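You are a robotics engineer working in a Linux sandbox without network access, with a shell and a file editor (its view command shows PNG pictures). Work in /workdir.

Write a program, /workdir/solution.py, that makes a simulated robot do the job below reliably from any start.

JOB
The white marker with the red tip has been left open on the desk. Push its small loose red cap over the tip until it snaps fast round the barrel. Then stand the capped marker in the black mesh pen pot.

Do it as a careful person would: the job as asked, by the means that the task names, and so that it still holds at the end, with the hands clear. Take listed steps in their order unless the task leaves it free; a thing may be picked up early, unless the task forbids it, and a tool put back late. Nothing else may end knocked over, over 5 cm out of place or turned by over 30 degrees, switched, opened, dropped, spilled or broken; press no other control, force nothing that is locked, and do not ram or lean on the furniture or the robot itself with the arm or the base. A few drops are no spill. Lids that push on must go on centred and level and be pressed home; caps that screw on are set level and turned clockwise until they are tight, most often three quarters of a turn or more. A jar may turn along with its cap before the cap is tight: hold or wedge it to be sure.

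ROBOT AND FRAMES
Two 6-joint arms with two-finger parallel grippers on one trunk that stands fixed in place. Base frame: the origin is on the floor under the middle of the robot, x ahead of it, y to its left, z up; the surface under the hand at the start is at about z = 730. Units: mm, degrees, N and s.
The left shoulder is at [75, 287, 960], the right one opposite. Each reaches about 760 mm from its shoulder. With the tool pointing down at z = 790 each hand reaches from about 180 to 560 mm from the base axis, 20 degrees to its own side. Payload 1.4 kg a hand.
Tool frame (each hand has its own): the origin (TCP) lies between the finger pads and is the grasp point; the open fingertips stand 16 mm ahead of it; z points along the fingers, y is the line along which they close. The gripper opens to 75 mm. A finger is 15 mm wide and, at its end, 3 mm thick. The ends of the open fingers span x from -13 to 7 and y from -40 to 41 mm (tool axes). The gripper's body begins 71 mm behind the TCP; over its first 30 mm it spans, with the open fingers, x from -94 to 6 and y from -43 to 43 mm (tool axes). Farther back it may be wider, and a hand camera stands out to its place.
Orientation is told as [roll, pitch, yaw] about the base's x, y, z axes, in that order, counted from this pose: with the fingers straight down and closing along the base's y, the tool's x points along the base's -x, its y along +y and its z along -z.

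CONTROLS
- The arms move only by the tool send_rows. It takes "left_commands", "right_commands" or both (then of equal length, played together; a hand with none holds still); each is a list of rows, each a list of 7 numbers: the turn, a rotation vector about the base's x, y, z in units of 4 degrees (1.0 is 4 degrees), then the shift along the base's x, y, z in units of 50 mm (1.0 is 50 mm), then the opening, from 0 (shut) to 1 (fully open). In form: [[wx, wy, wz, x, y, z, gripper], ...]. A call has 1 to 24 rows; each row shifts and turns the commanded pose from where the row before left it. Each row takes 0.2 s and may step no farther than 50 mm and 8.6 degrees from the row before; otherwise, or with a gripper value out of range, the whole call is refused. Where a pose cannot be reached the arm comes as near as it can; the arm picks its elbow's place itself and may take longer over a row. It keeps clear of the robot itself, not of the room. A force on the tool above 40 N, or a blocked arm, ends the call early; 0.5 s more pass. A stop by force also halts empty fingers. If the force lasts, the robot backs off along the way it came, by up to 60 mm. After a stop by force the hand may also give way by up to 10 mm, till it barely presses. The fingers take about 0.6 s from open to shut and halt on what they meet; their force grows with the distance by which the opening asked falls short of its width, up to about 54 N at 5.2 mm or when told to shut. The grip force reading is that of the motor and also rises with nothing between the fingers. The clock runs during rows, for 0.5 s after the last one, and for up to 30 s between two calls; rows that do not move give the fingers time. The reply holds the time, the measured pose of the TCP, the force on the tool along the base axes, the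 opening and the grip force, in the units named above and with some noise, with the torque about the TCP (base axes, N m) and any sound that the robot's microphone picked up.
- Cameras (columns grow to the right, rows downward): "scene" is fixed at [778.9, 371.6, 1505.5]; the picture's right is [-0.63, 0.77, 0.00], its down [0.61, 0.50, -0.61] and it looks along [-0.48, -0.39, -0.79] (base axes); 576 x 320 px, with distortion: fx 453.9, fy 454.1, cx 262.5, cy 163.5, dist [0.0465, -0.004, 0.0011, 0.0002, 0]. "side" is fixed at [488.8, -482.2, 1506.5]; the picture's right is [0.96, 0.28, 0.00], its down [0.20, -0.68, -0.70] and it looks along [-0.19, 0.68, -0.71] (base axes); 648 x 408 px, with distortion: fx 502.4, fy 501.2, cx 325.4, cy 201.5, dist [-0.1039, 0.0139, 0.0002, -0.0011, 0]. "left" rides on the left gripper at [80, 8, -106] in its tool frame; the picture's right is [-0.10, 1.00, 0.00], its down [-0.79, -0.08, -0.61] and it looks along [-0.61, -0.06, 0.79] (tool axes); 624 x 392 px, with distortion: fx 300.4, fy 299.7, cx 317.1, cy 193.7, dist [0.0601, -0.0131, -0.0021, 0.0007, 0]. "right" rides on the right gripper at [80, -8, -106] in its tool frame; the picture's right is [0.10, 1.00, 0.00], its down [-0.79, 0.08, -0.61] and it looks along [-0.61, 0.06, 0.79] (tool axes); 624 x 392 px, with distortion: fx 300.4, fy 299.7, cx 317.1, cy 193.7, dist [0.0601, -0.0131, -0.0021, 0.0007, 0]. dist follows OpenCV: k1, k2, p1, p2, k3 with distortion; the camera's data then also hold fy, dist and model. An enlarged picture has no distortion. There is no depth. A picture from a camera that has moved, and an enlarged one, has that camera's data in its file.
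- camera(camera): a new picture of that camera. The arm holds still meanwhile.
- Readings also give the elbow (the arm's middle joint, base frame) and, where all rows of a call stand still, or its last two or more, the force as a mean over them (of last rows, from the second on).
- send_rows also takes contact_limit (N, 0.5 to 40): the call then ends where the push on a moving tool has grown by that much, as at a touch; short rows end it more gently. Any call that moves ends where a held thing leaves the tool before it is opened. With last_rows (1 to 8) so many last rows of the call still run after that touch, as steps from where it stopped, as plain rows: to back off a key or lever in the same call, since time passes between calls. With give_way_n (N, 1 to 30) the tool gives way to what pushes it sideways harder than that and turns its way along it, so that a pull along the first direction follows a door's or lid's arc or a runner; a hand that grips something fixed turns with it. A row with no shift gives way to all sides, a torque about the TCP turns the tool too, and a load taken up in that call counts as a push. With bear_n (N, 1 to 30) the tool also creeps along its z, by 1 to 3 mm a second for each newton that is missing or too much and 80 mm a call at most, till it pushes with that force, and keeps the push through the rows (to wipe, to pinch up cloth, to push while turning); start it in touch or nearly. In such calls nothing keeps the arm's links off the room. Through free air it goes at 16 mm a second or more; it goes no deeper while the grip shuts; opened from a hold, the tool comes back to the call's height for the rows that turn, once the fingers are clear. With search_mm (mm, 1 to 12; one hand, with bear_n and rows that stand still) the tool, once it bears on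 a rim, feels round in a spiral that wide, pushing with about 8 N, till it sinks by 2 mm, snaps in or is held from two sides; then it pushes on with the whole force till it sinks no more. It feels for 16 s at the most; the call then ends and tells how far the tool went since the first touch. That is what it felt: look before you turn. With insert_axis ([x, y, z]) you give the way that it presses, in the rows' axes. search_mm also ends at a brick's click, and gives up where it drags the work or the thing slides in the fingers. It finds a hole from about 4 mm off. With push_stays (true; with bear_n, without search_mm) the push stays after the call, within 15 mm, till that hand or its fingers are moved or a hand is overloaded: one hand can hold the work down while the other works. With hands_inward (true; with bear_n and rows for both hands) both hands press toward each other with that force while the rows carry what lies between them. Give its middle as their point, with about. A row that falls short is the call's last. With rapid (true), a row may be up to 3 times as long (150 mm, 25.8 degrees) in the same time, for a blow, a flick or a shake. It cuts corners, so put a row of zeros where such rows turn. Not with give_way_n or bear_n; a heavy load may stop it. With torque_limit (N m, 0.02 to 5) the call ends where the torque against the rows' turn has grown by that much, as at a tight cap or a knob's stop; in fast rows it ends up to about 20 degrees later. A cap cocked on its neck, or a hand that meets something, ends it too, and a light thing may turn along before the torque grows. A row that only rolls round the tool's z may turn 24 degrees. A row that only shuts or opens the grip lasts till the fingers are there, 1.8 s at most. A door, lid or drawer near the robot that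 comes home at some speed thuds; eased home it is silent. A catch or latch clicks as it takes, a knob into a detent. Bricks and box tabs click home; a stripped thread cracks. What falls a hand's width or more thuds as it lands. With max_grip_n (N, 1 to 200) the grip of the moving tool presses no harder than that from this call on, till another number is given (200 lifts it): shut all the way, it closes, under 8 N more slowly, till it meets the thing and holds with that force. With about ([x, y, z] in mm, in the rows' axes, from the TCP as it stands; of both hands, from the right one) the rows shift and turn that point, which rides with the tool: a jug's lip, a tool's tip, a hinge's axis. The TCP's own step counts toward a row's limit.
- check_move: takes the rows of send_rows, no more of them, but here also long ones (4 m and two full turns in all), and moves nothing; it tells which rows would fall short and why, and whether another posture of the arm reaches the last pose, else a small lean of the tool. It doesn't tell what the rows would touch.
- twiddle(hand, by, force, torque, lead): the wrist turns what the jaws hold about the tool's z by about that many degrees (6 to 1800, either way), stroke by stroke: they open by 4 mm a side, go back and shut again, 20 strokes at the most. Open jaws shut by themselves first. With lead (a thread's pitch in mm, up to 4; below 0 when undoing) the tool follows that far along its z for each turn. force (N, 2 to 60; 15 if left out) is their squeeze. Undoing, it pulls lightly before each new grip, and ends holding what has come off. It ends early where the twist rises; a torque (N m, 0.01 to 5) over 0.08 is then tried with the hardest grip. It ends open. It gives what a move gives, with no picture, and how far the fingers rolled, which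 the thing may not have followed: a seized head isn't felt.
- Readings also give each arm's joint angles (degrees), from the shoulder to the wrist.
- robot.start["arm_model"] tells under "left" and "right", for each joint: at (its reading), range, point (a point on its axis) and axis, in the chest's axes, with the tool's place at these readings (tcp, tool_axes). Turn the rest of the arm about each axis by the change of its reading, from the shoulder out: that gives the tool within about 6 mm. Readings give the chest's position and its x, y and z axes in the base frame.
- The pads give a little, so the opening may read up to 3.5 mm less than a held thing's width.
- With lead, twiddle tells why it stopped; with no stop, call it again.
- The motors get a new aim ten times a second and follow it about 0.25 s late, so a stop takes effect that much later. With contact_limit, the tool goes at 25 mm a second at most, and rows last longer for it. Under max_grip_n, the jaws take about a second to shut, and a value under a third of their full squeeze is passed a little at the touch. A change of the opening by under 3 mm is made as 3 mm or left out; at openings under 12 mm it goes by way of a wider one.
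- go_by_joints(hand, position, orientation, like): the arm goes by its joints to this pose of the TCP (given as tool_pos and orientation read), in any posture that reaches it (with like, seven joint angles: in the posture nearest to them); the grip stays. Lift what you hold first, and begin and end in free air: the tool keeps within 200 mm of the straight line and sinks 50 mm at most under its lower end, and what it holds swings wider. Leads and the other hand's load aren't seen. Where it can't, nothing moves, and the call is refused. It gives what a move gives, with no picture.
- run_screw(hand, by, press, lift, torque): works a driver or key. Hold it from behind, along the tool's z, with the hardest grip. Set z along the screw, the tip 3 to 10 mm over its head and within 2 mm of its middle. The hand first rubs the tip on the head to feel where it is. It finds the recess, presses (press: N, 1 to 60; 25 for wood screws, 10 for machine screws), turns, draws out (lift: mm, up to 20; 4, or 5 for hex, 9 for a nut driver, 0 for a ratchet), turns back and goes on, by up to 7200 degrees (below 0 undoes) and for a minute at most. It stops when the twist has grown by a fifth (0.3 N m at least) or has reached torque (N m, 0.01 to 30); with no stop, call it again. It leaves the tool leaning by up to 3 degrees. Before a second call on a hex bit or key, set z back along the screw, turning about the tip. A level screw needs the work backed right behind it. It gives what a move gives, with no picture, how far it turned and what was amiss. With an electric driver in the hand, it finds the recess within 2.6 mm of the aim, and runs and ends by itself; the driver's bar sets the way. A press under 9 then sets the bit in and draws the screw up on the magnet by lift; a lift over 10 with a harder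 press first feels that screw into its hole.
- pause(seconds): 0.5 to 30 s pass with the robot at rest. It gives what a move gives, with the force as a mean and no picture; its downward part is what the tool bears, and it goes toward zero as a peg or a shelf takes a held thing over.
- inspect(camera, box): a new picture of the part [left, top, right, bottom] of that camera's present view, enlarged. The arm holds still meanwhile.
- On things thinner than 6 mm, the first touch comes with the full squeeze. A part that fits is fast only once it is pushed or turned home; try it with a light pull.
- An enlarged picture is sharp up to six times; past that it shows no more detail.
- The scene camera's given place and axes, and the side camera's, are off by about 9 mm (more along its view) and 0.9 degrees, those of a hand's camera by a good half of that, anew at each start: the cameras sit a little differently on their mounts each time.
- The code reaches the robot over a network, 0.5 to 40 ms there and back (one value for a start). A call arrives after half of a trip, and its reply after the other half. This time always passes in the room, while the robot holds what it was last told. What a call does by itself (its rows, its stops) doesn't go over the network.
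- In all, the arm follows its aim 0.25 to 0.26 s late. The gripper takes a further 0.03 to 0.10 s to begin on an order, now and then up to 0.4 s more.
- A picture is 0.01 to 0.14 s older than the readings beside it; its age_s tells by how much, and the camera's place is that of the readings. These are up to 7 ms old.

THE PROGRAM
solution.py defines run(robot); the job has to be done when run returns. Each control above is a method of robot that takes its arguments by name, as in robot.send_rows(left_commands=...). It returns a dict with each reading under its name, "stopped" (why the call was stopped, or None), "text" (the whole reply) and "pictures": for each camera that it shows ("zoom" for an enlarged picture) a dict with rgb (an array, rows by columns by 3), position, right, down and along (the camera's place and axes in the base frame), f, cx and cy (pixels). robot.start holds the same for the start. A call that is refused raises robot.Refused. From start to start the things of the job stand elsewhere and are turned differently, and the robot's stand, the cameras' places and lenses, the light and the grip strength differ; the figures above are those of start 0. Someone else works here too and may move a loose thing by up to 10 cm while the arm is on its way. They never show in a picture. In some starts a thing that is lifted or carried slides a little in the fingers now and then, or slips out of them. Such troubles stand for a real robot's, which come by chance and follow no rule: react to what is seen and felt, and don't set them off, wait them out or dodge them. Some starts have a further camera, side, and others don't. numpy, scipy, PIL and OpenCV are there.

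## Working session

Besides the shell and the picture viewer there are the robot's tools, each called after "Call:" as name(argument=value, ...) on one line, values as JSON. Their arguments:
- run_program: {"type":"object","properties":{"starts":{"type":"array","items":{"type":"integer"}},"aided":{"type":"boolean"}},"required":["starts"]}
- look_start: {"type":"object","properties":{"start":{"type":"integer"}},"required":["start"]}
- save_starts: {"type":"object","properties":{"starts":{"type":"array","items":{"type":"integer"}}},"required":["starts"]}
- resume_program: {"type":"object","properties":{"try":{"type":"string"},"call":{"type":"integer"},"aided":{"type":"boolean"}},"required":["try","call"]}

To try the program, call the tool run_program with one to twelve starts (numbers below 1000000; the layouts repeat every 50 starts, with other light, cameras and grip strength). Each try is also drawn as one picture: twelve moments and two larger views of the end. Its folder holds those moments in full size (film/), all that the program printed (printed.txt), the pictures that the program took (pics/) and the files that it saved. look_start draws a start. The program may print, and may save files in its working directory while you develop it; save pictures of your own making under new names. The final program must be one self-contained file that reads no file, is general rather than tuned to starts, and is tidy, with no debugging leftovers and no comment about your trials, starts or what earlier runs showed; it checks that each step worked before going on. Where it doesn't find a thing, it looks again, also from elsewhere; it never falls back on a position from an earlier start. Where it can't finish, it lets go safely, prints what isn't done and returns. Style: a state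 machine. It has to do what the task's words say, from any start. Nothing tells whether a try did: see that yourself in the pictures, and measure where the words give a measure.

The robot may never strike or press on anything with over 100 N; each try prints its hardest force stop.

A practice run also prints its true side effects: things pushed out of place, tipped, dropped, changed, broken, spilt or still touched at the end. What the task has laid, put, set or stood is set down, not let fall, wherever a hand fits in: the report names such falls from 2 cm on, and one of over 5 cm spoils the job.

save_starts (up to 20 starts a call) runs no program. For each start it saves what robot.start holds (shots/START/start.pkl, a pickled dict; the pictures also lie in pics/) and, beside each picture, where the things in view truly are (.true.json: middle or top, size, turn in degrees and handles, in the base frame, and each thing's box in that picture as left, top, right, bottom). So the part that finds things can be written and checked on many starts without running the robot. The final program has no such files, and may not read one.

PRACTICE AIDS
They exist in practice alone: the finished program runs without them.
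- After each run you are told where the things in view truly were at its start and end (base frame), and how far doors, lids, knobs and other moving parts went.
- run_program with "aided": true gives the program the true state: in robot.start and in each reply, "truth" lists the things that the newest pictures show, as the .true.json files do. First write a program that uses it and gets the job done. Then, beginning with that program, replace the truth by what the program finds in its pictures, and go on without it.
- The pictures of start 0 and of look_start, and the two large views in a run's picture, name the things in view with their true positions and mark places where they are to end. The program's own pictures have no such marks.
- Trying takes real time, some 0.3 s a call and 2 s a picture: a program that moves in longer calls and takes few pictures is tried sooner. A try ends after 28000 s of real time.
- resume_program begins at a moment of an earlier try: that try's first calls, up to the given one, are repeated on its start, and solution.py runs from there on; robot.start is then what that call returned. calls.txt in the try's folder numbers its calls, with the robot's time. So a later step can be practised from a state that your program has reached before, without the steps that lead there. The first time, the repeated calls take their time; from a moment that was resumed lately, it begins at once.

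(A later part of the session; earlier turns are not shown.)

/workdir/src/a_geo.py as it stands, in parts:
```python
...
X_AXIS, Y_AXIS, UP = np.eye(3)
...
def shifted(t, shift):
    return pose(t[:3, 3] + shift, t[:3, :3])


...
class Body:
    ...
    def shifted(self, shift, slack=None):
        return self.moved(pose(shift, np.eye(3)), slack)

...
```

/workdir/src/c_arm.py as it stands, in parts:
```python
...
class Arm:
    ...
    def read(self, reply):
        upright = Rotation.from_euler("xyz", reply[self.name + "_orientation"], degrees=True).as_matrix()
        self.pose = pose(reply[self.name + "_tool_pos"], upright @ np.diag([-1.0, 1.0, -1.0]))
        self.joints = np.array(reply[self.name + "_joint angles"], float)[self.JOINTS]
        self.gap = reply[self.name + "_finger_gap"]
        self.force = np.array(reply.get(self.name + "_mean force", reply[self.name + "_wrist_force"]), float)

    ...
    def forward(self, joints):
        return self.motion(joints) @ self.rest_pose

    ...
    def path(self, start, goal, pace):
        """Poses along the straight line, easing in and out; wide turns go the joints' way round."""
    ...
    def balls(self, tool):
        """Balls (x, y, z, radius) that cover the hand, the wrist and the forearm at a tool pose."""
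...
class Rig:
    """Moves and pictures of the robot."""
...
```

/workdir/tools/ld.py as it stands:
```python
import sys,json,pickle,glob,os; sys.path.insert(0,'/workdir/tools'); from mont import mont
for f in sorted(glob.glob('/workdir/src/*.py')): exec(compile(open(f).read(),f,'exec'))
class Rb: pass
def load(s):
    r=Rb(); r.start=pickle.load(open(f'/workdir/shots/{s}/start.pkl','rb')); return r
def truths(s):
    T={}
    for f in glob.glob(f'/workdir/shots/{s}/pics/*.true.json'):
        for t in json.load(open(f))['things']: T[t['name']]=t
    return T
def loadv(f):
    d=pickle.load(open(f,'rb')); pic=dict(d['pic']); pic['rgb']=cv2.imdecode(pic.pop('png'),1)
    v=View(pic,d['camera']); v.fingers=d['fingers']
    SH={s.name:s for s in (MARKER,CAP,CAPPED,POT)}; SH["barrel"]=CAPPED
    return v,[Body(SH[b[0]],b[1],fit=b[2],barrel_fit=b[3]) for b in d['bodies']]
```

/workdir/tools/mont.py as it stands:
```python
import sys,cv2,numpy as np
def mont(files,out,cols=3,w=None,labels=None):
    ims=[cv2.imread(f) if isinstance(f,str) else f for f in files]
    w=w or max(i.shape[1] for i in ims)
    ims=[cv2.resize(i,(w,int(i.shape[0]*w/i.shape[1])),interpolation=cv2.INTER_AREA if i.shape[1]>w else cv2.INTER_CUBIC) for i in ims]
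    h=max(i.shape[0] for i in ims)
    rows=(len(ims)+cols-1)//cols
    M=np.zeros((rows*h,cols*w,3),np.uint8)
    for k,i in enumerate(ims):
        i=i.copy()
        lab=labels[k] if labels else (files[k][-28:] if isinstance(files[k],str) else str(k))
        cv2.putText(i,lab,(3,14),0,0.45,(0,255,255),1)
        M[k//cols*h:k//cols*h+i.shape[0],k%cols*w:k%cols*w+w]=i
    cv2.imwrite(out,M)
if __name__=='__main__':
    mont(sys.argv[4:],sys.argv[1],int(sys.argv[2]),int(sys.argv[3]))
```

Call:
run_program(starts=[20,21,22,23], aided=true)

```text
start 20: the program ran to its end; ended at 191 s after 172 calls; force stops 0; side effects: none; picture: runs/023_start20/film.png
truly, at the start (base frame, mm): marker middle [366.0, -21.0, 739.0], turned -90.0 degrees; pen pot middle [622.0, 4.0, 779.0], turned 3.0 degrees; marker cap middle [450.0, -182.0, 750.0], turned -90.0 degrees; ink pad lid middle [360.0, 240.0, 742.0], turned to -0.0 degrees (shut 0.0, open 170.0); ink pad middle [364.0, 240.0, 735.0], turned -90.0 degrees; dial middle [550.0, -120.0, 778.0], turned to 0.0 degrees (shut 0.0, open 355.0); kitchen timer middle [550.0, -120.0, 747.0], turned -90.0 degrees; headphones middle [400.0, -420.0, 767.0], turned -70.0 degrees; pencil middle [580.0, -300.0, 734.0], turned -80.0 degrees; eraser middle [560.0, -380.0, 736.0], turned -65.0 degrees
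truly, at the end (base frame, mm): marker middle [620.0, 5.0, 797.0], turned 73.0 degrees; pen pot middle [622.0, 4.0, 779.0], turned 3.0 degrees; marker cap middle [621.0, 4.0, 849.0], turned -70.0 degrees; dial middle [550.0, -120.0, 778.0], turned to 0.0 degrees (shut 0.0, open 355.0); kitchen timer middle [550.0, -120.0, 747.0], turned -90.0 degrees; stapler arm middle [761.0, -60.0, 771.0], turned to -0.0 degrees (shut 0.0, open 9.0); pencil middle [580.0, -300.0, 734.0], turned -80.0 degrees; stapler middle [760.0, -60.0, 746.0], turned -10.0 degrees; headphones middle [400.0, -420.0, 767.0], turned -70.0 degrees; eraser middle [560.0, -380.0, 736.0], turned -65.0 degrees; ink pad lid middle [360.0, 240.0, 742.0], turned to -0.0 degrees (shut 0.0, open 170.0); ink pad middle [364.0, 240.0, 735.0], turned -90.0 degrees; rubber stamp middle [750.0, 180.0, 769.0], turned 0.0 degrees; hole punch lever middle [780.0, -241.0, 788.0], turned to -0.0 degrees (shut 0.0, open 16.0); hole punch middle [790.0, -240.0, 749.0], turned -85.0 degrees; calculator middle [670.0, -450.0, 740.0], turned -98.0 degrees
truly, parts that move: ink pad lid turns from 0 (shut) to 170 (open) degrees: -0 at the start, -0 to -0 on the way, -0 at the end; dial turns from 0 (shut) to 355 (open) degrees: 0 at the start, 0 to 0 on the way, 0 at the end; hole punch lever turns from 0 (shut) to 16 (open) degrees: -0 at the start, -0 to -0 on the way, -0 at the end; stapler arm turns from 0 (shut) to 9 (open) degrees: -0 at the start, -0 to -0 on the way, -0 at the end
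Done: the capped marker stands in the pot.

start 21: the program ran to its end; ended at 247 s after 224 calls; force stops 0; side effects: none; picture: runs/023_start21/film.png
truly, at the start (base frame, mm): marker middle [366.0, 79.0, 739.0], turned -90.0 degrees; pen pot middle [476.0, 270.0, 779.0], turned -65.0 degrees; headphones middle [400.0, -320.0, 767.0], turned -70.0 degrees; eraser middle [560.0, -280.0, 736.0], turned -65.0 degrees; loan card middle [350.0, -500.0, 730.0], turned -90.0 degrees; pencil middle [580.0, -200.0, 734.0], turned -80.0 degrees; marker cap middle [450.0, -82.0, 750.0], turned -90.0 degrees; loan card middle [500.0, -500.0, 730.0], turned -90.0 degrees; ink pad lid middle [360.0, 340.0, 742.0], turned to -0.0 degrees (shut 0.0, open 170.0); ink pad middle [364.0, 340.0, 735.0], turned -90.0 degrees; calculator middle [670.0, -350.0, 740.0], turned -98.0 degrees; dial middle [550.0, -20.0, 778.0], turned to 0.0 degrees (shut 0.0, open 355.0); kitchen timer middle [550.0, -20.0, 747.0], turned -90.0 degrees; desk bell middle [340.0, 560.0, 761.0], turned -90.0 degrees; hole punch lever middle [780.0, -141.0, 788.0], turned to -0.0 degrees (shut 0.0, open 16.0); desk lamp middle [721.0, -520.0, 958.0], turned -115.0 degrees
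truly, at the end (base frame, mm): marker middle [477.0, 266.0, 797.0], turned 11.0 degrees; pen pot middle [476.0, 270.0, 779.0], turned -65.0 degrees; dial middle [550.0, -20.0, 778.0], turned to 0.0 degrees (shut 0.0, open 355.0); marker cap middle [477.0, 267.0, 849.0], turned 75.0 degrees; kitchen timer middle [550.0, -20.0, 747.0], turned -90.0 degrees; ink pad lid middle [360.0, 340.0, 742.0], turned to -0.0 degrees (shut 0.0, open 170.0); ink pad middle [364.0, 340.0, 735.0], turned -90.0 degrees; pencil middle [580.0, -200.0, 734.0], turned -80.0 degrees; eraser middle [560.0, -280.0, 736.0], turned -65.0 degrees; stapler arm middle [761.0, 40.0, 771.0], turned to -0.0 degrees (shut 0.0, open 9.0); headphones middle [400.0, -320.0, 767.0], turned -70.0 degrees; hole punch lever middle [780.0, -141.0, 788.0], turned to -0.0 degrees (shut 0.0, open 16.0); stapler middle [760.0, 40.0, 746.0], turned -10.0 degrees; hole punch middle [790.0, -140.0, 749.0], turned -85.0 degrees; desk bell middle [340.0, 560.0, 761.0], turned -90.0 degrees
truly, parts that move: ink pad lid turns from 0 (shut) to 170 (open) degrees: -0 at the start, -0 to -0 on the way, -0 at the end; dial turns from 0 (shut) to 355 (open) degrees: 0 at the start, 0 to 0 on the way, 0 at the end; hole punch lever turns from 0 (shut) to 16 (open) degrees: -0 at the start, -0 to -0 on the way, -0 at the end; stapler arm turns from 0 (shut) to 9 (open) degrees: -0 at the start, -0 to -0 on the way, -0 at the end
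Done: the capped marker stands in the pot.

start 22: the program ran to its end; ended at 194 s after 180 calls; force stops 0; side effects: none; picture: runs/023_start22/film.png
truly, at the start (base frame, mm): marker middle [366.0, -21.0, 739.0], turned -90.0 degrees; pen pot middle [486.0, 174.0, 779.0], turned -150.0 degrees; marker cap middle [450.0, -182.0, 750.0], turned -90.0 degrees; ink pad lid middle [360.0, 240.0, 742.0], turned to -0.0 degrees (shut 0.0, open 170.0); ink pad middle [364.0, 240.0, 735.0], turned -90.0 degrees; dial middle [550.0, -120.0, 778.0], turned to 0.0 degrees (shut 0.0, open 355.0); kitchen timer middle [550.0, -120.0, 747.0], turned -90.0 degrees; headphones middle [400.0, -420.0, 767.0], turned -70.0 degrees; pencil middle [580.0, -300.0, 734.0], turned -80.0 degrees
truly, at the end (base frame, mm): marker middle [497.0, 187.0, 797.0], turned -28.0 degrees; pen pot middle [486.0, 174.0, 779.0], turned -150.0 degrees; marker cap middle [509.0, 197.0, 846.0], turned -17.0 degrees; ink pad lid middle [360.0, 240.0, 742.0], turned to -0.0 degrees (shut 0.0, open 170.0); ink pad middle [364.0, 240.0, 735.0], turned -90.0 degrees; dial middle [550.0, -120.0, 778.0], turned to 0.0 degrees (shut 0.0, open 355.0); kitchen timer middle [550.0, -120.0, 747.0], turned -90.0 degrees; desk bell middle [340.0, 460.0, 761.0], turned -90.0 degrees; headphones middle [400.0, -420.0, 767.0], turned -70.0 degrees; pencil middle [580.0, -300.0, 734.0], turned -80.0 degrees; rubber stamp middle [750.0, 180.0, 769.0], turned 0.0 degrees; eraser middle [560.0, -380.0, 736.0], turned -65.0 degrees
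truly, parts that move: ink pad lid turns from 0 (shut) to 170 (open) degrees: -0 at the start, -0 to -0 on the way, -0 at the end; dial turns from 0 (shut) to 355 (open) degrees: 0 at the start, 0 to 0 on the way, 0 at the end; hole punch lever turns from 0 (shut) to 16 (open) degrees: -0 at the start, -0 to -0 on the way, -0 at the end; stapler arm turns from 0 (shut) to 9 (open) degrees: -0 at the start, -0 to -0 on the way, -0 at the end
Done: the capped marker stands in the pot.

start 23: the program ran to its end; ended at 383 s after 352 calls; force stops 0; side effects: none; picture: runs/023_start23/film.png
truly, at the start (base frame, mm): marker middle [367.0, 79.0, 739.0], turned -90.0 degrees; pen pot middle [528.0, 257.0, 779.0], turned 143.0 degrees; marker cap middle [450.0, -82.0, 750.0], turned -90.0 degrees; ink pad lid middle [360.0, 340.0, 742.0], turned to -0.0 degrees (shut 0.0, open 170.0); ink pad middle [364.0, 340.0, 735.0], turned -90.0 degrees; dial middle [550.0, -20.0, 778.0], turned to 0.0 degrees (shut 0.0, open 355.0); headphones middle [400.0, -320.0, 767.0], turned -70.0 degrees; kitchen timer middle [550.0, -20.0, 747.0], turned -90.0 degrees; pencil middle [580.0, -200.0, 734.0], turned -80.0 degrees
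truly, at the end (base frame, mm): marker middle [542.0, 246.0, 797.0], turned 93.0 degrees; pen pot middle [528.0, 257.0, 779.0], turned 143.0 degrees; marker cap middle [554.0, 236.0, 846.0], turned -109.0 degrees; ink pad lid middle [360.0, 340.0, 742.0], turned to -0.0 degrees (shut 0.0, open 170.0); ink pad middle [364.0, 340.0, 735.0], turned -90.0 degrees; dial middle [550.0, -20.0, 778.0], turned to 0.0 degrees (shut 0.0, open 355.0); kitchen timer middle [550.0, -20.0, 747.0], turned -90.0 degrees; headphones middle [400.0, -320.0, 767.0], turned -70.0 degrees; rubber stamp middle [750.0, 280.0, 769.0], turned 0.0 degrees; desk bell middle [340.0, 560.0, 761.0], turned -90.0 degrees; stapler arm middle [761.0, 40.0, 771.0], turned to -0.0 degrees (shut 0.0, open 9.0); pencil middle [580.0, -200.0, 734.0], turned -80.0 degrees
truly, parts that move: ink pad lid turns from 0 (shut) to 170 (open) degrees: -0 at the start, -0 to -0 on the way, -0 at the end; dial turns from 0 (shut) to 355 (open) degrees: 0 at the start, 0 to 0 on the way, 0 at the end; hole punch lever turns from 0 (shut) to 16 (open) degrees: -0 at the start, -0 to -0 on the way, -0 at the end; stapler arm turns from 0 (shut) to 9 (open) degrees: -0 at the start, -0 to -0 on the way, -0 at the end
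Done: the capped marker stands in the pot.
```

```bash
cd /workdir && python3 tools/rep.py 4; for s in 20 21 22 23; do echo "--- $s"; sed -n '/^FAULT/,/^== line_up/p' runs/023_start$s/log.txt | cut -c1-170 | grep -v 'sight marker' | head -16; done
```

```text
023_start20 | Done | sight [0.92, 0.93] joint [0.88, 0.82] snap 13.0 pot 0.72 0.87 0.8 0.63 [[-3, -1, 131], [1, -4, 19]] over 0.82/4 | left 0.86 [  8.   1. 113.] 8
     take_marker FAULT right
     take_marker SETBACK the cap slipped out of the fingers
     turn_round TEXT ['left hand out of reach, approached as far as the arm can: row 17 (row 17: joint 4 at its end (1 is at the shoulder); short by 2.0 mm and 3.0 degrees)']
     turn_round TEXT ['left hand out of reach, approached as far as the arm can: row 1 (row 1: joint 4 at its end (1 is at the shoulder); short by 1.0 mm and 4.0 degrees)']
     turn_round SETBACK the left arm fell short of its aim
023_start21 | Done | sight [0.87, 0.9] joint [0.92, 0.92, 0.93] snap 10.0 pot 0.69 0.91 0.88 0.82 [[1, -5, 134], [2, -4, 19]] over 0.88/-1 | left 0.94 [  9.  -2. 114.] 7
     take_marker FAULT right
     take_marker SETBACK the cap slipped out of the fingers
     take_marker held marker 0.92 0.25 moved [ -5.4   0.5 -12.6] 35.8 in tool [13.   0.4  5.7] [ 0.81  0.01 -0.59]
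     take_marker SETBACK the marker slid in the fingers
     line_up STOP stopped in row 9 (left hand): the held thing left the tool; the commanded pose is now the measured one
     line_up TEXT ['heard: thud']
     line_up SETBACK the marker slipped out of the fingers
023_start22 | Done | sight [0.03, 0.91] joint [0.85, 0.9] snap 13.0 pot 0.85 0.9 0.89 0.84 [[11, 5, 139], [5, 7, 19]] over 0.98/-7 | left 0.88 [ 28.  24. 111.] 25
     take_marker FAULT right
     take_marker SETBACK the cap slipped out of the fingers
     take_marker SETBACK the marker is no longer where it was seen
023_start23 | Done | sight [0.86, 0.86] joint [0.01, 0.0, 0.93, 0.9] snap 10.0 pot 0.62 0.89 0.91 0.85 [[1, -6, 125], [4, -5, 19]] over 0.76/-1 | left 0.94 [ 17. -21. 122.] 10
     take_marker FAULT right
     take_marker SETBACK the cap slipped out of the fingers
     take_marker TEXT ['left hand out of reach, approached as far as the arm can: row 5 (row 5: the arm would meet the other arm; short by 6.0 mm and 0.0 degrees)']
     take_marker TEXT ['left hand out of reach, approached as far as the arm can: row 1 (row 1: the arm would meet the other arm; short by 4.0 mm and 0.0 degrees)']
     take_marker SETBACK the left arm fell short of its aim
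     take_marker held marker 1.0 0.38 moved [-1.7 -0.  -9.4] 21.1 in tool [14.8  0.   4.6] [ 0.93 -0.   -0.36]
     take_marker SETBACK the marker slid in the fingers
     line_up held marker 0.96 0.25 moved [-1.4 -0.1 -5.9] 16.5 in tool [13.   0.2  6.6] [ 0.96  0.   -0.28]
     line_up SETBACK the marker slid in the fingers
     line_up SETBACK the tip and the cap were not seen together
     line_up SETBACK the tip and the cap were not seen together
     line_up SETBACK the parts would not go together as the hands held them
--- 20
FAULT right
SETBACK the cap slipped out of the fingers
== recover 28.6
== choose 30.7
== take_cap 30.7
recognise cap [ 468. -185.  744.] ['0.99/0.00', '0.69/0.00', '0.74/0.00', '0.13/0.00'] [0.03 0.01 1.  ]
grip 1.0 (array([ 0.07, -1.  ,  0.  ]), 20)
sight cap 1.0 0.0 moved [-14.9   2.7  -2.7] 0.5 in tool [ 23.   11.6 160.6] [-0.35 -0.01 -0.94]
sight cap 1.0 0.0 moved [0.5 0.3 2.9] 0.6 in tool [20.1  4.2 89.3] [-0.33 -0.01 -0.94]
sight cap 1.0 0.0 moved [ 0.5 -0.2  0.7] 0.5 in tool [15.1 -0.8 46.8] [-0.33 -0.   -0.94]
sight cap 0.97 0.0 moved [ 0.3 -0.3  0.3] 0.3 in tool [11.6 -0.2 33.6] [-0.33 -0.01 -0.94]
gap 17.0 53.0 miss [ 0.3 -1.2 -1.6] 0.3 F [-5.    0.04  1.4 ]
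held cap 0.7 0.0 moved [ 1.1  0.1 -0.2] 0.2 in tool [10.8 -0.  26.1] [-0.35  0.   -0.94]
== choose 43.9
== take_marker 43.9
grip 1.0 (array([-1.  , -0.05,  0.01]), 0)
--- 21
FAULT right
SETBACK the cap slipped out of the fingers
== recover 25.8
== choose 27.6
== take_cap 27.6
recognise cap [458. -94. 744.] ['0.99/0.00', '0.69/0.00', '0.69/0.00', '0.12/0.00'] [-0.02  0.02  1.  ]
grip 1.0 (array([ 0.01, -1.  ,  0.  ]), 20)
sight cap 1.0 0.0 moved [ 0.5  8.  -3.5] 1.9 in tool [ 18.    5.9 159.4] [-0.33 -0.02 -0.94]
sight cap 0.99 0.0 moved [-0.9  0.7  0.8] 0.3 in tool [23.7  6.9 97.8] [-0.34 -0.03 -0.94]
sight cap 0.97 0.0 moved [ 0.1 -1.2  0.8] 0.6 in tool [16.5 -0.5 44.5] [-0.33  0.   -0.94]
sight cap 0.97 0.0 moved [ 0.7 -1.3  0.2] 0.2 in tool [10.7 -2.2 31.9] [-0.34  0.01 -0.94]
sight cap 0.97 0.0 moved [ 0.2 -0.3  0.5] 0.3 in tool [11.7 -0.3 32.1] [-0.34  0.   -0.94]
gap 17.1 59.3 miss [0.1 0.9 1.5] 0.5 F [0.02 0.58 1.8 ]
held cap 1.0 0.0 moved [-0.1 -0.   0.4] 0.3 in tool [ 9.2  0.2 30. ] [-0.34 -0.01 -0.94]
== choose 45.5
== take_marker 45.5
--- 22
FAULT right
SETBACK the cap slipped out of the fingers
== recover 26.7
== choose 28.5
== take_cap 28.5
recognise cap [ 441. -180.  744.] ['0.98/0.00', '0.69/0.00', '0.55/0.00', '0.70/0.00'] [-0.   -0.02  1.  ]
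grip 1.0 (array([-0.04, -1.  ,  0.  ]), 20)
sight cap 1.0 0.0 moved [6.9 0.5 8. ] 1.4 in tool [ 20.5  -6.5 147.1] [-0.36 -0.02 -0.93]
sight cap 1.0 0.0 moved [-1.5  1.6  0.8] 0.3 in tool [22.7  5.9 94.8] [-0.34 -0.03 -0.94]
sight cap 1.0 0.0 moved [-0.2 -0.8  0.6] 0.5 in tool [16.2  0.3 46.3] [-0.33 -0.   -0.94]
sight cap 0.99 0.0 moved [ 0.8 -2.4  0.3] 0.4 in tool [13.  -3.  30.8] [-0.33  0.   -0.94]
sight cap 0.99 0.0 moved [0.5 0.  0.2] 0.1 in tool [10.4 -0.8 32.7] [-0.34  0.   -0.94]
gap 17.2 51.8 miss [1.4 3.1 2.7] 0.7 F [-2.39  0.03  1.67]
held cap 0.79 0.0 moved [-0.1 -0.   0.3] 0.2 in tool [10.4  0.2 31. ] [-0.34 -0.01 -0.94]
== choose 47.0
== take_marker 47.0
--- 23
FAULT right
SETBACK the cap slipped out of the fingers
== recover 25.5
== choose 27.3
== take_cap 27.3
recognise cap [ 443. -118.  744.] ['1.00/0.00', '0.63/0.00', '0.12/0.00', '0.08/0.00'] [ 0.02 -0.01  1.  ]
grip 1.0 (array([-0., -1.,  0.]), 20)
sight cap 1.0 0.0 moved [13.9 34.9 -0.4] 4.6 in tool [-10.1 -13.9 164.7] [-0.34  0.07 -0.94]
sight cap 1.0 0.0 moved [-6.   3.1  1.3] 1.5 in tool [20.7 11.  96.3] [-0.32 -0.01 -0.95]
sight cap 1.0 0.0 moved [-3.3 -1.3  1.1] 0.8 in tool [16.1  2.7 44.1] [-0.33  0.   -0.95]
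sight cap 0.97 0.0 moved [-0.4 -2.4  0.1] 0.2 in tool [12.8 -0.5 31.7] [-0.34  0.   -0.94]
sight cap 0.96 0.0 moved [ 0.7 -0.5  0.7] 0.1 in tool [11.1 -1.1 30.9] [-0.34  0.   -0.94]
sight cap 0.97 0.0 moved [0.1 0.4 0.1] 0.1 in tool [10.4  0.4 34.3] [-0.34  0.   -0.94]
gap 17.1 52.4 miss [2.8 4.1 4.2] 0.8 F [-2.14 -1.41  1.76]
held cap 0.86 0.0 moved [-0.4 -0.1  1.1] 0.2 in tool [12.6  0.2 33.2] [-0.35 -0.01 -0.94]
== choose 54.4
```

```bash
cd /workdir && sed -n '/^== take_marker 5/,/^== slide_on/p' runs/023_start23/log.txt | cut -c1-190 | grep -v -E '^(== (choose|recover)|sight cap|sight marker 0.9|sight marker 1|gap|grip)' | head -50; ls runs/023_start23/*joint.jpg; python3 tools/mont.py viz/m.png 3 624 $(ls runs/023_start23/*joint.jpg | head -4) $(ls runs/023_start23/*held.jpg | sed -n '9,10p')
```

```text
== take_marker 54.4
TEXT ['left hand out of reach, approached as far as the arm can: row 5 (row 5: the arm would meet the other arm; short by 6.0 mm and 0.0 degrees)']
TEXT ['left hand out of reach, approached as far as the arm can: row 1 (row 1: the arm would meet the other arm; short by 4.0 mm and 0.0 degrees)']
SETBACK the left arm fell short of its aim
== take_marker 62.1
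recognise marker [321.  64. 744.] ['0.97/0.57', '0.43/0.00', '0.26/0.00', '0.95/0.41'] [-1.   -0.04 -0.  ]
held marker 1.0 0.38 moved [-1.7 -0.  -9.4] 21.1 in tool [14.8  0.   4.6] [ 0.93 -0.   -0.36]
laid [ 0.4 -0.1  3. ] [ 0.  -0.2  6.3]
SETBACK the marker slid in the fingers
== take_marker 90.7
held marker 0.93 0.25 moved [-1.8  0.3 -0.4] 0.5 in tool [13.9  0.2  9.2] [1.   0.01 0.01]
== line_up 102.5
meeting 1.0 [413.  55. 880.] (array([-0.22, -0.84,  0.5 ]), array([16., 33., 96., 48., 60., 93.]), array([ 33.,  21., 132., -34.,  73.,  65.]), 54)
held marker 0.96 0.25 moved [-1.4 -0.1 -5.9] 16.5 in tool [13.   0.2  6.6] [ 0.96  0.   -0.28]
laid [-0.1  0.   2.7] [-2.3  1.7  5.4]
SETBACK the marker slid in the fingers
== take_marker 131.8
held marker 0.91 0.46 moved [ 0.5 -0.2 -0.7] 0.4 in tool [19.2 -0.1 11.7] [ 1.   -0.01 -0.01]
== line_up 148.0
meeting 1.0 [413.  55. 880.] (array([-0.75, -0.43,  0.5 ]), array([ 11.,  34., 108.,  17.,  39.,  64.]), array([ 56.,  22., 138., -51., 128.,  46.]), 59)
held marker 0.91 0.29 moved [ 0.2  0.1 -0.4] 0.2 in tool [19.4 -0.  11.3] [ 1.   -0.   -0.01]
held cap 1.0 0.0 moved [-0.7  0.   0. ] 0.8 in tool [11.7  0.1 33.3] [-0.34  0.   -0.94]
bring 45 [-0.4 -1.4 44.9] [-0.1 -1.  -4. ] [-1.8 -0.7  1. ]
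  single [ 2.5  0.5 45.6] 0.9 1.0 1.0 own 0.9 [19.4  0.  11.3]
joint [16.1  2.2 28.4] 5.7 [0.0, 0.0, 0.0, 0.0, 0.0, 0.0, 0.0, 0.01, 0.0]
SETBACK the tip and the cap were not seen together
== line_up 169.6
meeting 0.95 [413.  55. 880.] (array([-0.87,  0.  ,  0.5 ]), array([11., 56., 74., 57., 24., 25.]), array([ 63.,  27., 112.,   5., 121., -94.]), 59)
held marker 0.91 0.21 moved [-0.2  0.1  0.2] 0.1 in tool [19.3  0.1 11.6] [ 1.   -0.   -0.01]
held cap 1.0 0.0 moved [-0.1  0.1  0.3] 0.2 in tool [11.6  0.1 33.6] [-0.34  0.   -0.94]
bring 45 [-0.6 -0.3 44.3] [-0.1 -0.6  1.1] [-1.  -0.3  1.5]
  single [-0.2 -0.3 45.6] 0.4 1.0 1.0 own 0.95 [19.1  0.1 11.9]
joint [ 0.5 -0.4 46.2] 0.4 [0.0, 0.0, 0.0, 0.0, 0.0, 0.0, 0.0, 0.0, 0.0]
SETBACK the tip and the cap were not seen together
== line_up 194.2
meeting 0.48 [423.   0. 900.] (array([ 0.22, -0.84,  0.5 ]), array([ 13.,  42.,  85.,  68.,  53., 106.]), array([ 25.,  34., 101.,   9.,  47.,  60.]), 59)
laid [-0.4  0.9 -0.6] [-1.2  1.8  4.2]
laid [ 0.5  0.7 -1.8] [-1.   0.   2.7]
SETBACK the parts would not go together as the hands held them
== take_cap 225.3
held cap 1.0 0.0 moved [-0.5 -0.   1.3] 0.6 in tool [ 9.2 -0.1 30.5] [-0.33  0.   -0.94]
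== take_marker 243.3
held marker 0.93 0.29 moved [ 0.1 -0.1 -0.3] 0.1 in tool [16.5 -0.   8.3] [ 1. -0. -0.]
== line_up 260.2
meeting 0.99 [413.  55. 880.] (array([-0.22, -0.84,  0.5 ]), array([16., 32., 97., 46., 60., 93.]), array([ 33.,  21., 131., -32.,  73.,  71.]), 52)
held marker 0.92 0.46 moved [ 0.2  0.1 -0.4] 0.0 in tool [16.7  0.1  7.9] [ 1. -0. -0.]
held cap 1.0 0.0 moved [ 0.1  0.  -0.2] 0.3 in tool [ 9.3  0.1 30.3] [-0.34 -0.   -0.94]
sight marker 0.86 0.36 moved [-6.4 10.5 15.4] 6.1 in tool [43.1 17.2 93.2] [-0.32 -0.1  -0.94]
bring 45 [ 0.5  0.9 44.7] [-0.5 -0.6  1.3] [0.1 0.2 0.9]
  single [ 3.8 -0.1 44.8] 0.4 0.97 1.0 own 0.91 [16.7  0.1  8. ]
runs/023_start23/v040_joint.jpg
runs/023_start23/v041_joint.jpg
runs/023_start23/v045_joint.jpg
runs/023_start23/v046_joint.jpg
runs/023_start23/v061_joint.jpg
runs/023_start23/v062_joint.jpg
runs/023_start23/v063_joint.jpg
runs/023_start23/v064_joint.jpg
```

View /workdir/viz/m.png

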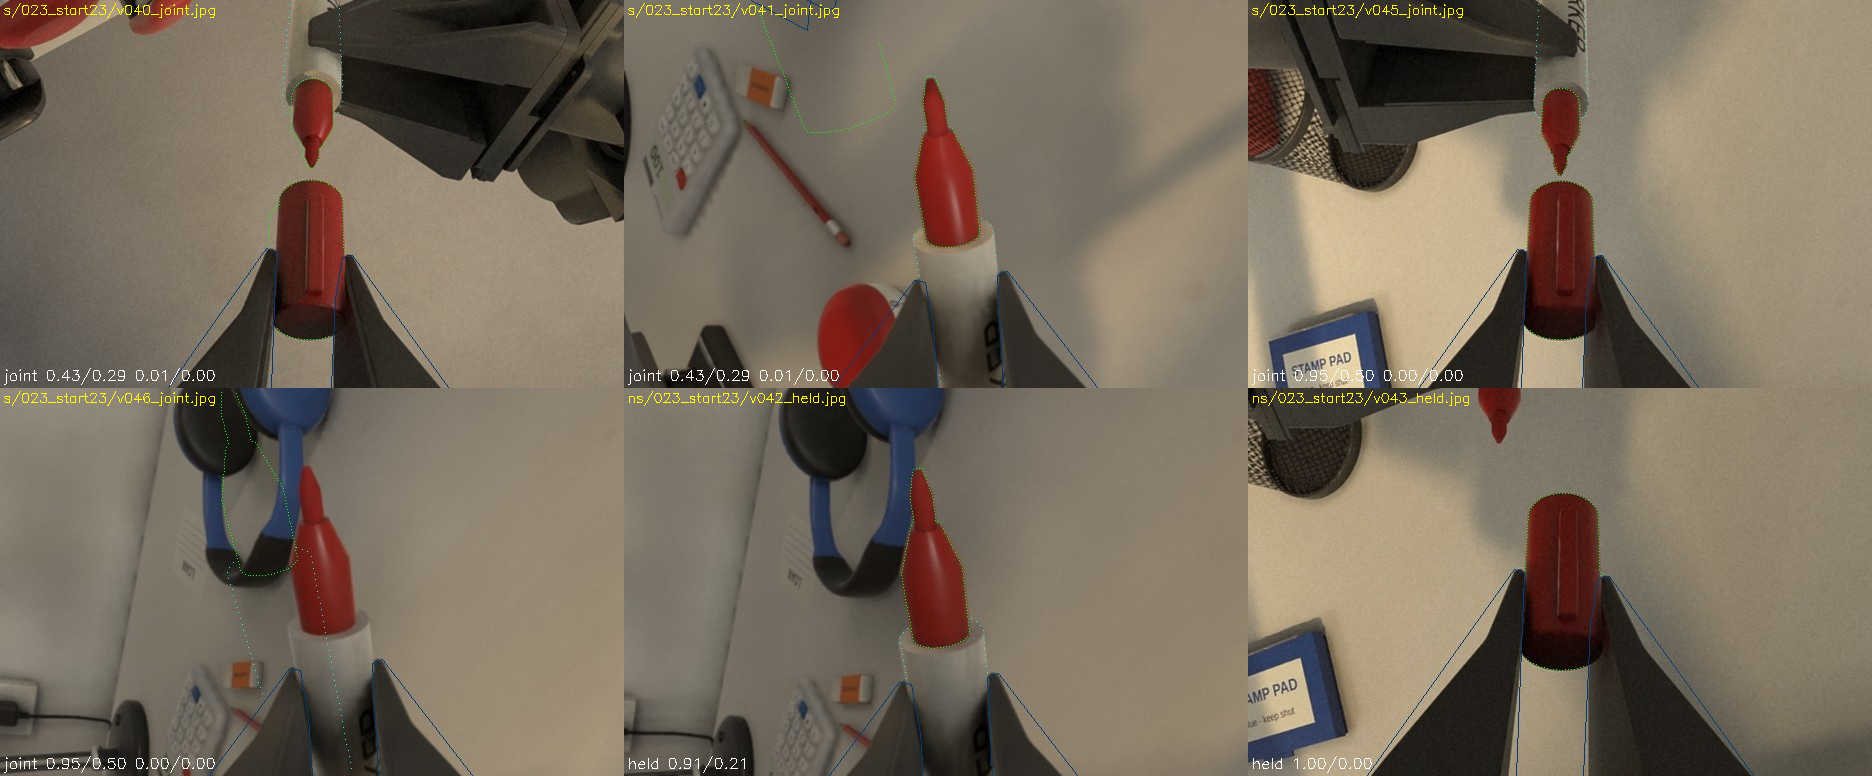

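```bash
cd /workdir && grep -E '^(meeting|laying|laid|held|TEXT|SETBACK|==)' runs/023_start20/log.txt | sed -n '/line_up/,/take_capped/p' | cut -c1-200; python3 - <<'EOF'
exec(open('/workdir/tools/ld.py').read())
r=load(20) if os.path.exists('/workdir/shots/20') else load(0)
rig=Rig(r); print(rig.left.limits, rig.left.rest)
EOF
grep -n "" runs/023_start23/calls.txt | sed -n 46,62p
```

```text
== line_up 60.1
meeting 0.82 [364. -64. 880.] (array([-0.22, -0.84,  0.5 ]), array([ 33.,  50.,  68.,  70.,  57., 101.]), array([ 17.,   4., 150., -26.,  62.,  73.]), 49)
held marker 0.9 0.38 moved [ 0.   0.2 -0.1] 0.0 in tool [15.6  0.   8.3] [ 1.   -0.01  0.  ]
held cap 0.93 0.0 moved [ 0.9  0.  -1. ] 0.5 in tool [11.8  0.1 25. ] [-0.35 -0.   -0.93]
== slide_on 82.8
== press_home 93.0
TEXT ['heard: snap']
== let_go_cap 102.4
== choose 105.0
== turn_round 105.0
held capped marker 0.96 0.12 moved [-0.2 -0.   0.9] 0.6 in tool [15.4  0.   9.1] [ 1.   -0.01  0.01]
laying 1.0 [ 0.71  0.71 -0.  ]
TEXT ['left hand out of reach, approached as far as the arm can: row 17 (row 17: joint 4 at its end (1 is at the shoulder); short by 2.0 mm and 3.0 degrees)']
TEXT ['left hand out of reach, approached as far as the arm can: row 1 (row 1: joint 4 at its end (1 is at the shoulder); short by 1.0 mm and 4.0 degrees)']
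SETBACK the left arm fell short of its aim
== recover 113.1
== choose 113.8
== turn_round 113.8
held capped marker 0.97 0.12 moved [-0.  -0.   0.2] 0.3 in tool [15.4 -0.   9.2] [ 1.   -0.    0.01]
laying 1.0 [0.71 0.71 0.  ]
laid [ 0.4  0.5 -0. ] [-2.1  1.9  2.6]
== choose 130.3
== take_capped 130.3
[[-148.  173.]
 [ -88.  118.]
 [   2.  175.]
 [ -88.   88.]
 [   2.  178.]
 [-118.  118.]] [41.25 11.62 82.7  85.44 89.54 41.13]
46:46 40.7 s send_rows
47:47 40.7 s inspect
48:48 41.8 s send_rows
49:49 42.5 s send_rows
50:50 43.2 s send_rows
51:51 43.9 s send_rows
52:52 44.6 s send_rows
53:53 44.6 s inspect
54:54 45.5 s send_rows
55:55 46.4 s send_rows
56:56 47.1 s send_rows
57:57 47.8 s send_rows
58:58 47.8 s inspect
59:59 48.9 s send_rows
60:60 49.8 s send_rows
61:61 50.9 s send_rows
62:62 53.5 s send_rows
```

```bash
cd /workdir && sed -n 62,70p runs/023_start23/calls.txt; cat > solution.py <<'EOF'
def run(robot):
    print(robot.start["text"])
EOF
```

```text
62 53.5 s send_rows
63 54.4 s send_rows
64 54.4 s inspect
65 57.0 s send_rows
66 57.0 s inspect
67 58.6 s send_rows
68 58.6 s inspect
69 59.4 s send_rows
70 60.1 s send_rows
```

Call:
resume_program(try="023_start23", call=70)

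```text
start 23: the program ran to its end; ended at 60 s after 0 calls; force stops 0; side effects: work marker/cap is still touched; picture: runs/024_start23/film.png
truly, at the start (base frame, mm): marker middle [367.0, 79.0, 739.0], turned -90.0 degrees; pen pot middle [528.0, 257.0, 779.0], turned 143.0 degrees; marker cap middle [450.0, -82.0, 750.0], turned -90.0 degrees; ink pad lid middle [360.0, 340.0, 742.0], turned to -0.0 degrees (shut 0.0, open 170.0); ink pad middle [364.0, 340.0, 735.0], turned -90.0 degrees; dial middle [550.0, -20.0, 778.0], turned to 0.0 degrees (shut 0.0, open 355.0); headphones middle [400.0, -320.0, 767.0], turned -70.0 degrees; kitchen timer middle [550.0, -20.0, 747.0], turned -90.0 degrees; pencil middle [580.0, -200.0, 734.0], turned -80.0 degrees
truly, at the end (base frame, mm): marker middle [367.0, 79.0, 739.0], turned -90.0 degrees; pen pot middle [528.0, 257.0, 779.0], turned 143.0 degrees; marker cap middle [456.0, -79.0, 861.0], turned -90.0 degrees; dial middle [550.0, -20.0, 778.0], turned to 0.0 degrees (shut 0.0, open 355.0); kitchen timer middle [550.0, -20.0, 747.0], turned -90.0 degrees; pencil middle [580.0, -200.0, 734.0], turned -80.0 degrees; ink pad lid middle [360.0, 340.0, 742.0], turned to -0.0 degrees (shut 0.0, open 170.0); eraser middle [560.0, -280.0, 736.0], turned -65.0 degrees; ink pad middle [364.0, 340.0, 735.0], turned -90.0 degrees; headphones middle [400.0, -320.0, 767.0], turned -70.0 degrees; hole punch lever middle [780.0, -141.0, 788.0], turned to -0.0 degrees (shut 0.0, open 16.0); stapler arm middle [761.0, 40.0, 771.0], turned to -0.0 degrees (shut 0.0, open 9.0); stapler middle [760.0, 40.0, 746.0], turned -10.0 degrees; hole punch middle [790.0, -140.0, 749.0], turned -85.0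 degrees; calculator middle [670.0, -350.0, 740.0], turned -98.0 degrees; rubber stamp middle [750.0, 280.0, 769.0], turned 0.0 degrees
truly, parts that move: ink pad lid turns from 0 (shut) to 170 (open) degrees: -0 at the start, -0 to -0 on the way, -0 at the end; dial turns from 0 (shut) to 355 (open) degrees: 0 at the start, 0 to 0 on the way, 0 at the end; hole punch lever turns from 0 (shut) to 16 (open) degrees: -0 at the start, -0 to -0 on the way, -0 at the end; stapler arm turns from 0 (shut) to 9 (open) degrees: -0 at the start, -0 to -0 on the way, -0 at the end
t: 60.1
left_tool_pos: [348.7, 76.7, 824.4]
left_orientation: [0.2, 1.9, 0.2]
left_wrist_force: [-3.1, 2.5, 0.9]
left_mean force: [-3.49, 3.11, 0.49]
left_torque: [0.07, -0.02, -0.02]
left_finger_gap: 40.0
left_finger_force: 0.1
left_joint angles: [33.4, 37.1, 0.0, 91.8, 52.8, 89.1, 33.6]
left_elbow: [209.9, 200.9, 1169.9]
right_tool_pos: [453.4, -67.5, 883.5]
right_orientation: [-4.9, -23.9, 92.0]
right_wrist_force: [0.8, -0.1, -1.1]
right_mean force: [0.35, 0.02, -1.62]
right_torque: [0.03, -0.07, -0.03]
right_finger_gap: 17.1
right_finger_force: 51.9
right_joint angles: [28.3, 33.6, 0.0, 83.0, 47.8, 71.0, -60.0]
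right_elbow: [206.1, -221.0, 1180.1]
left joints allow a turn about the tool's z of: [0.0, -80.0]
chest position: [0.0, -0.1, 960.1]
chest axes: [[1.0, 0.0, 0.0], [0.0, 1.0, 0.0], [0.0, 0.0, 1.0]]
```

```bash
cd /workdir && python3 - <<'EOF'
exec(open('/workdir/tools/ld.py').read())
rig=Rig(load(0)); L,R=rig.left,rig.right
tl=L.forward(np.array([33.4, 37.1, 91.8, 52.8, 89.1, 33.6])); tr=R.forward(np.array([28.3, 33.6, 83.0, 47.8, 71.0, -60.0]))
print(tl[:3,3],tr[:3,3])
for dz in (0,-10,-25,-50,-80):
    a,b=L.balls(shifted(tl,UP*dz)),R.balls(tr)
    free=np.linalg.norm(a[:,None,:3]-b[:,:3],axis=2)-a[:,3:]-b[:,3]
    print(dz,round(free.min()),np.unravel_index(free.argmin(),free.shape))
EOF
grep -h "would meet" runs/*/log.txt | sort | uniq -c
```

```text
[349.15303326  77.08872558 824.65454041] [453.41251182 -67.95105845 883.16444025]
0 6 (18, 5)
-10 7 (18, 5)
-25 11 (18, 5)
-50 23 (18, 5)
-80 31 (18, 1)
      1 TEXT ['left hand out of reach, approached as far as the arm can: row 1 (row 1: the arm would meet the other arm; short by 4.0 mm and 0.0 degrees)']
      1 TEXT ['left hand out of reach, approached as far as the arm can: row 5 (row 5: the arm would meet the other arm; short by 6.0 mm and 0.0 degrees)']
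```

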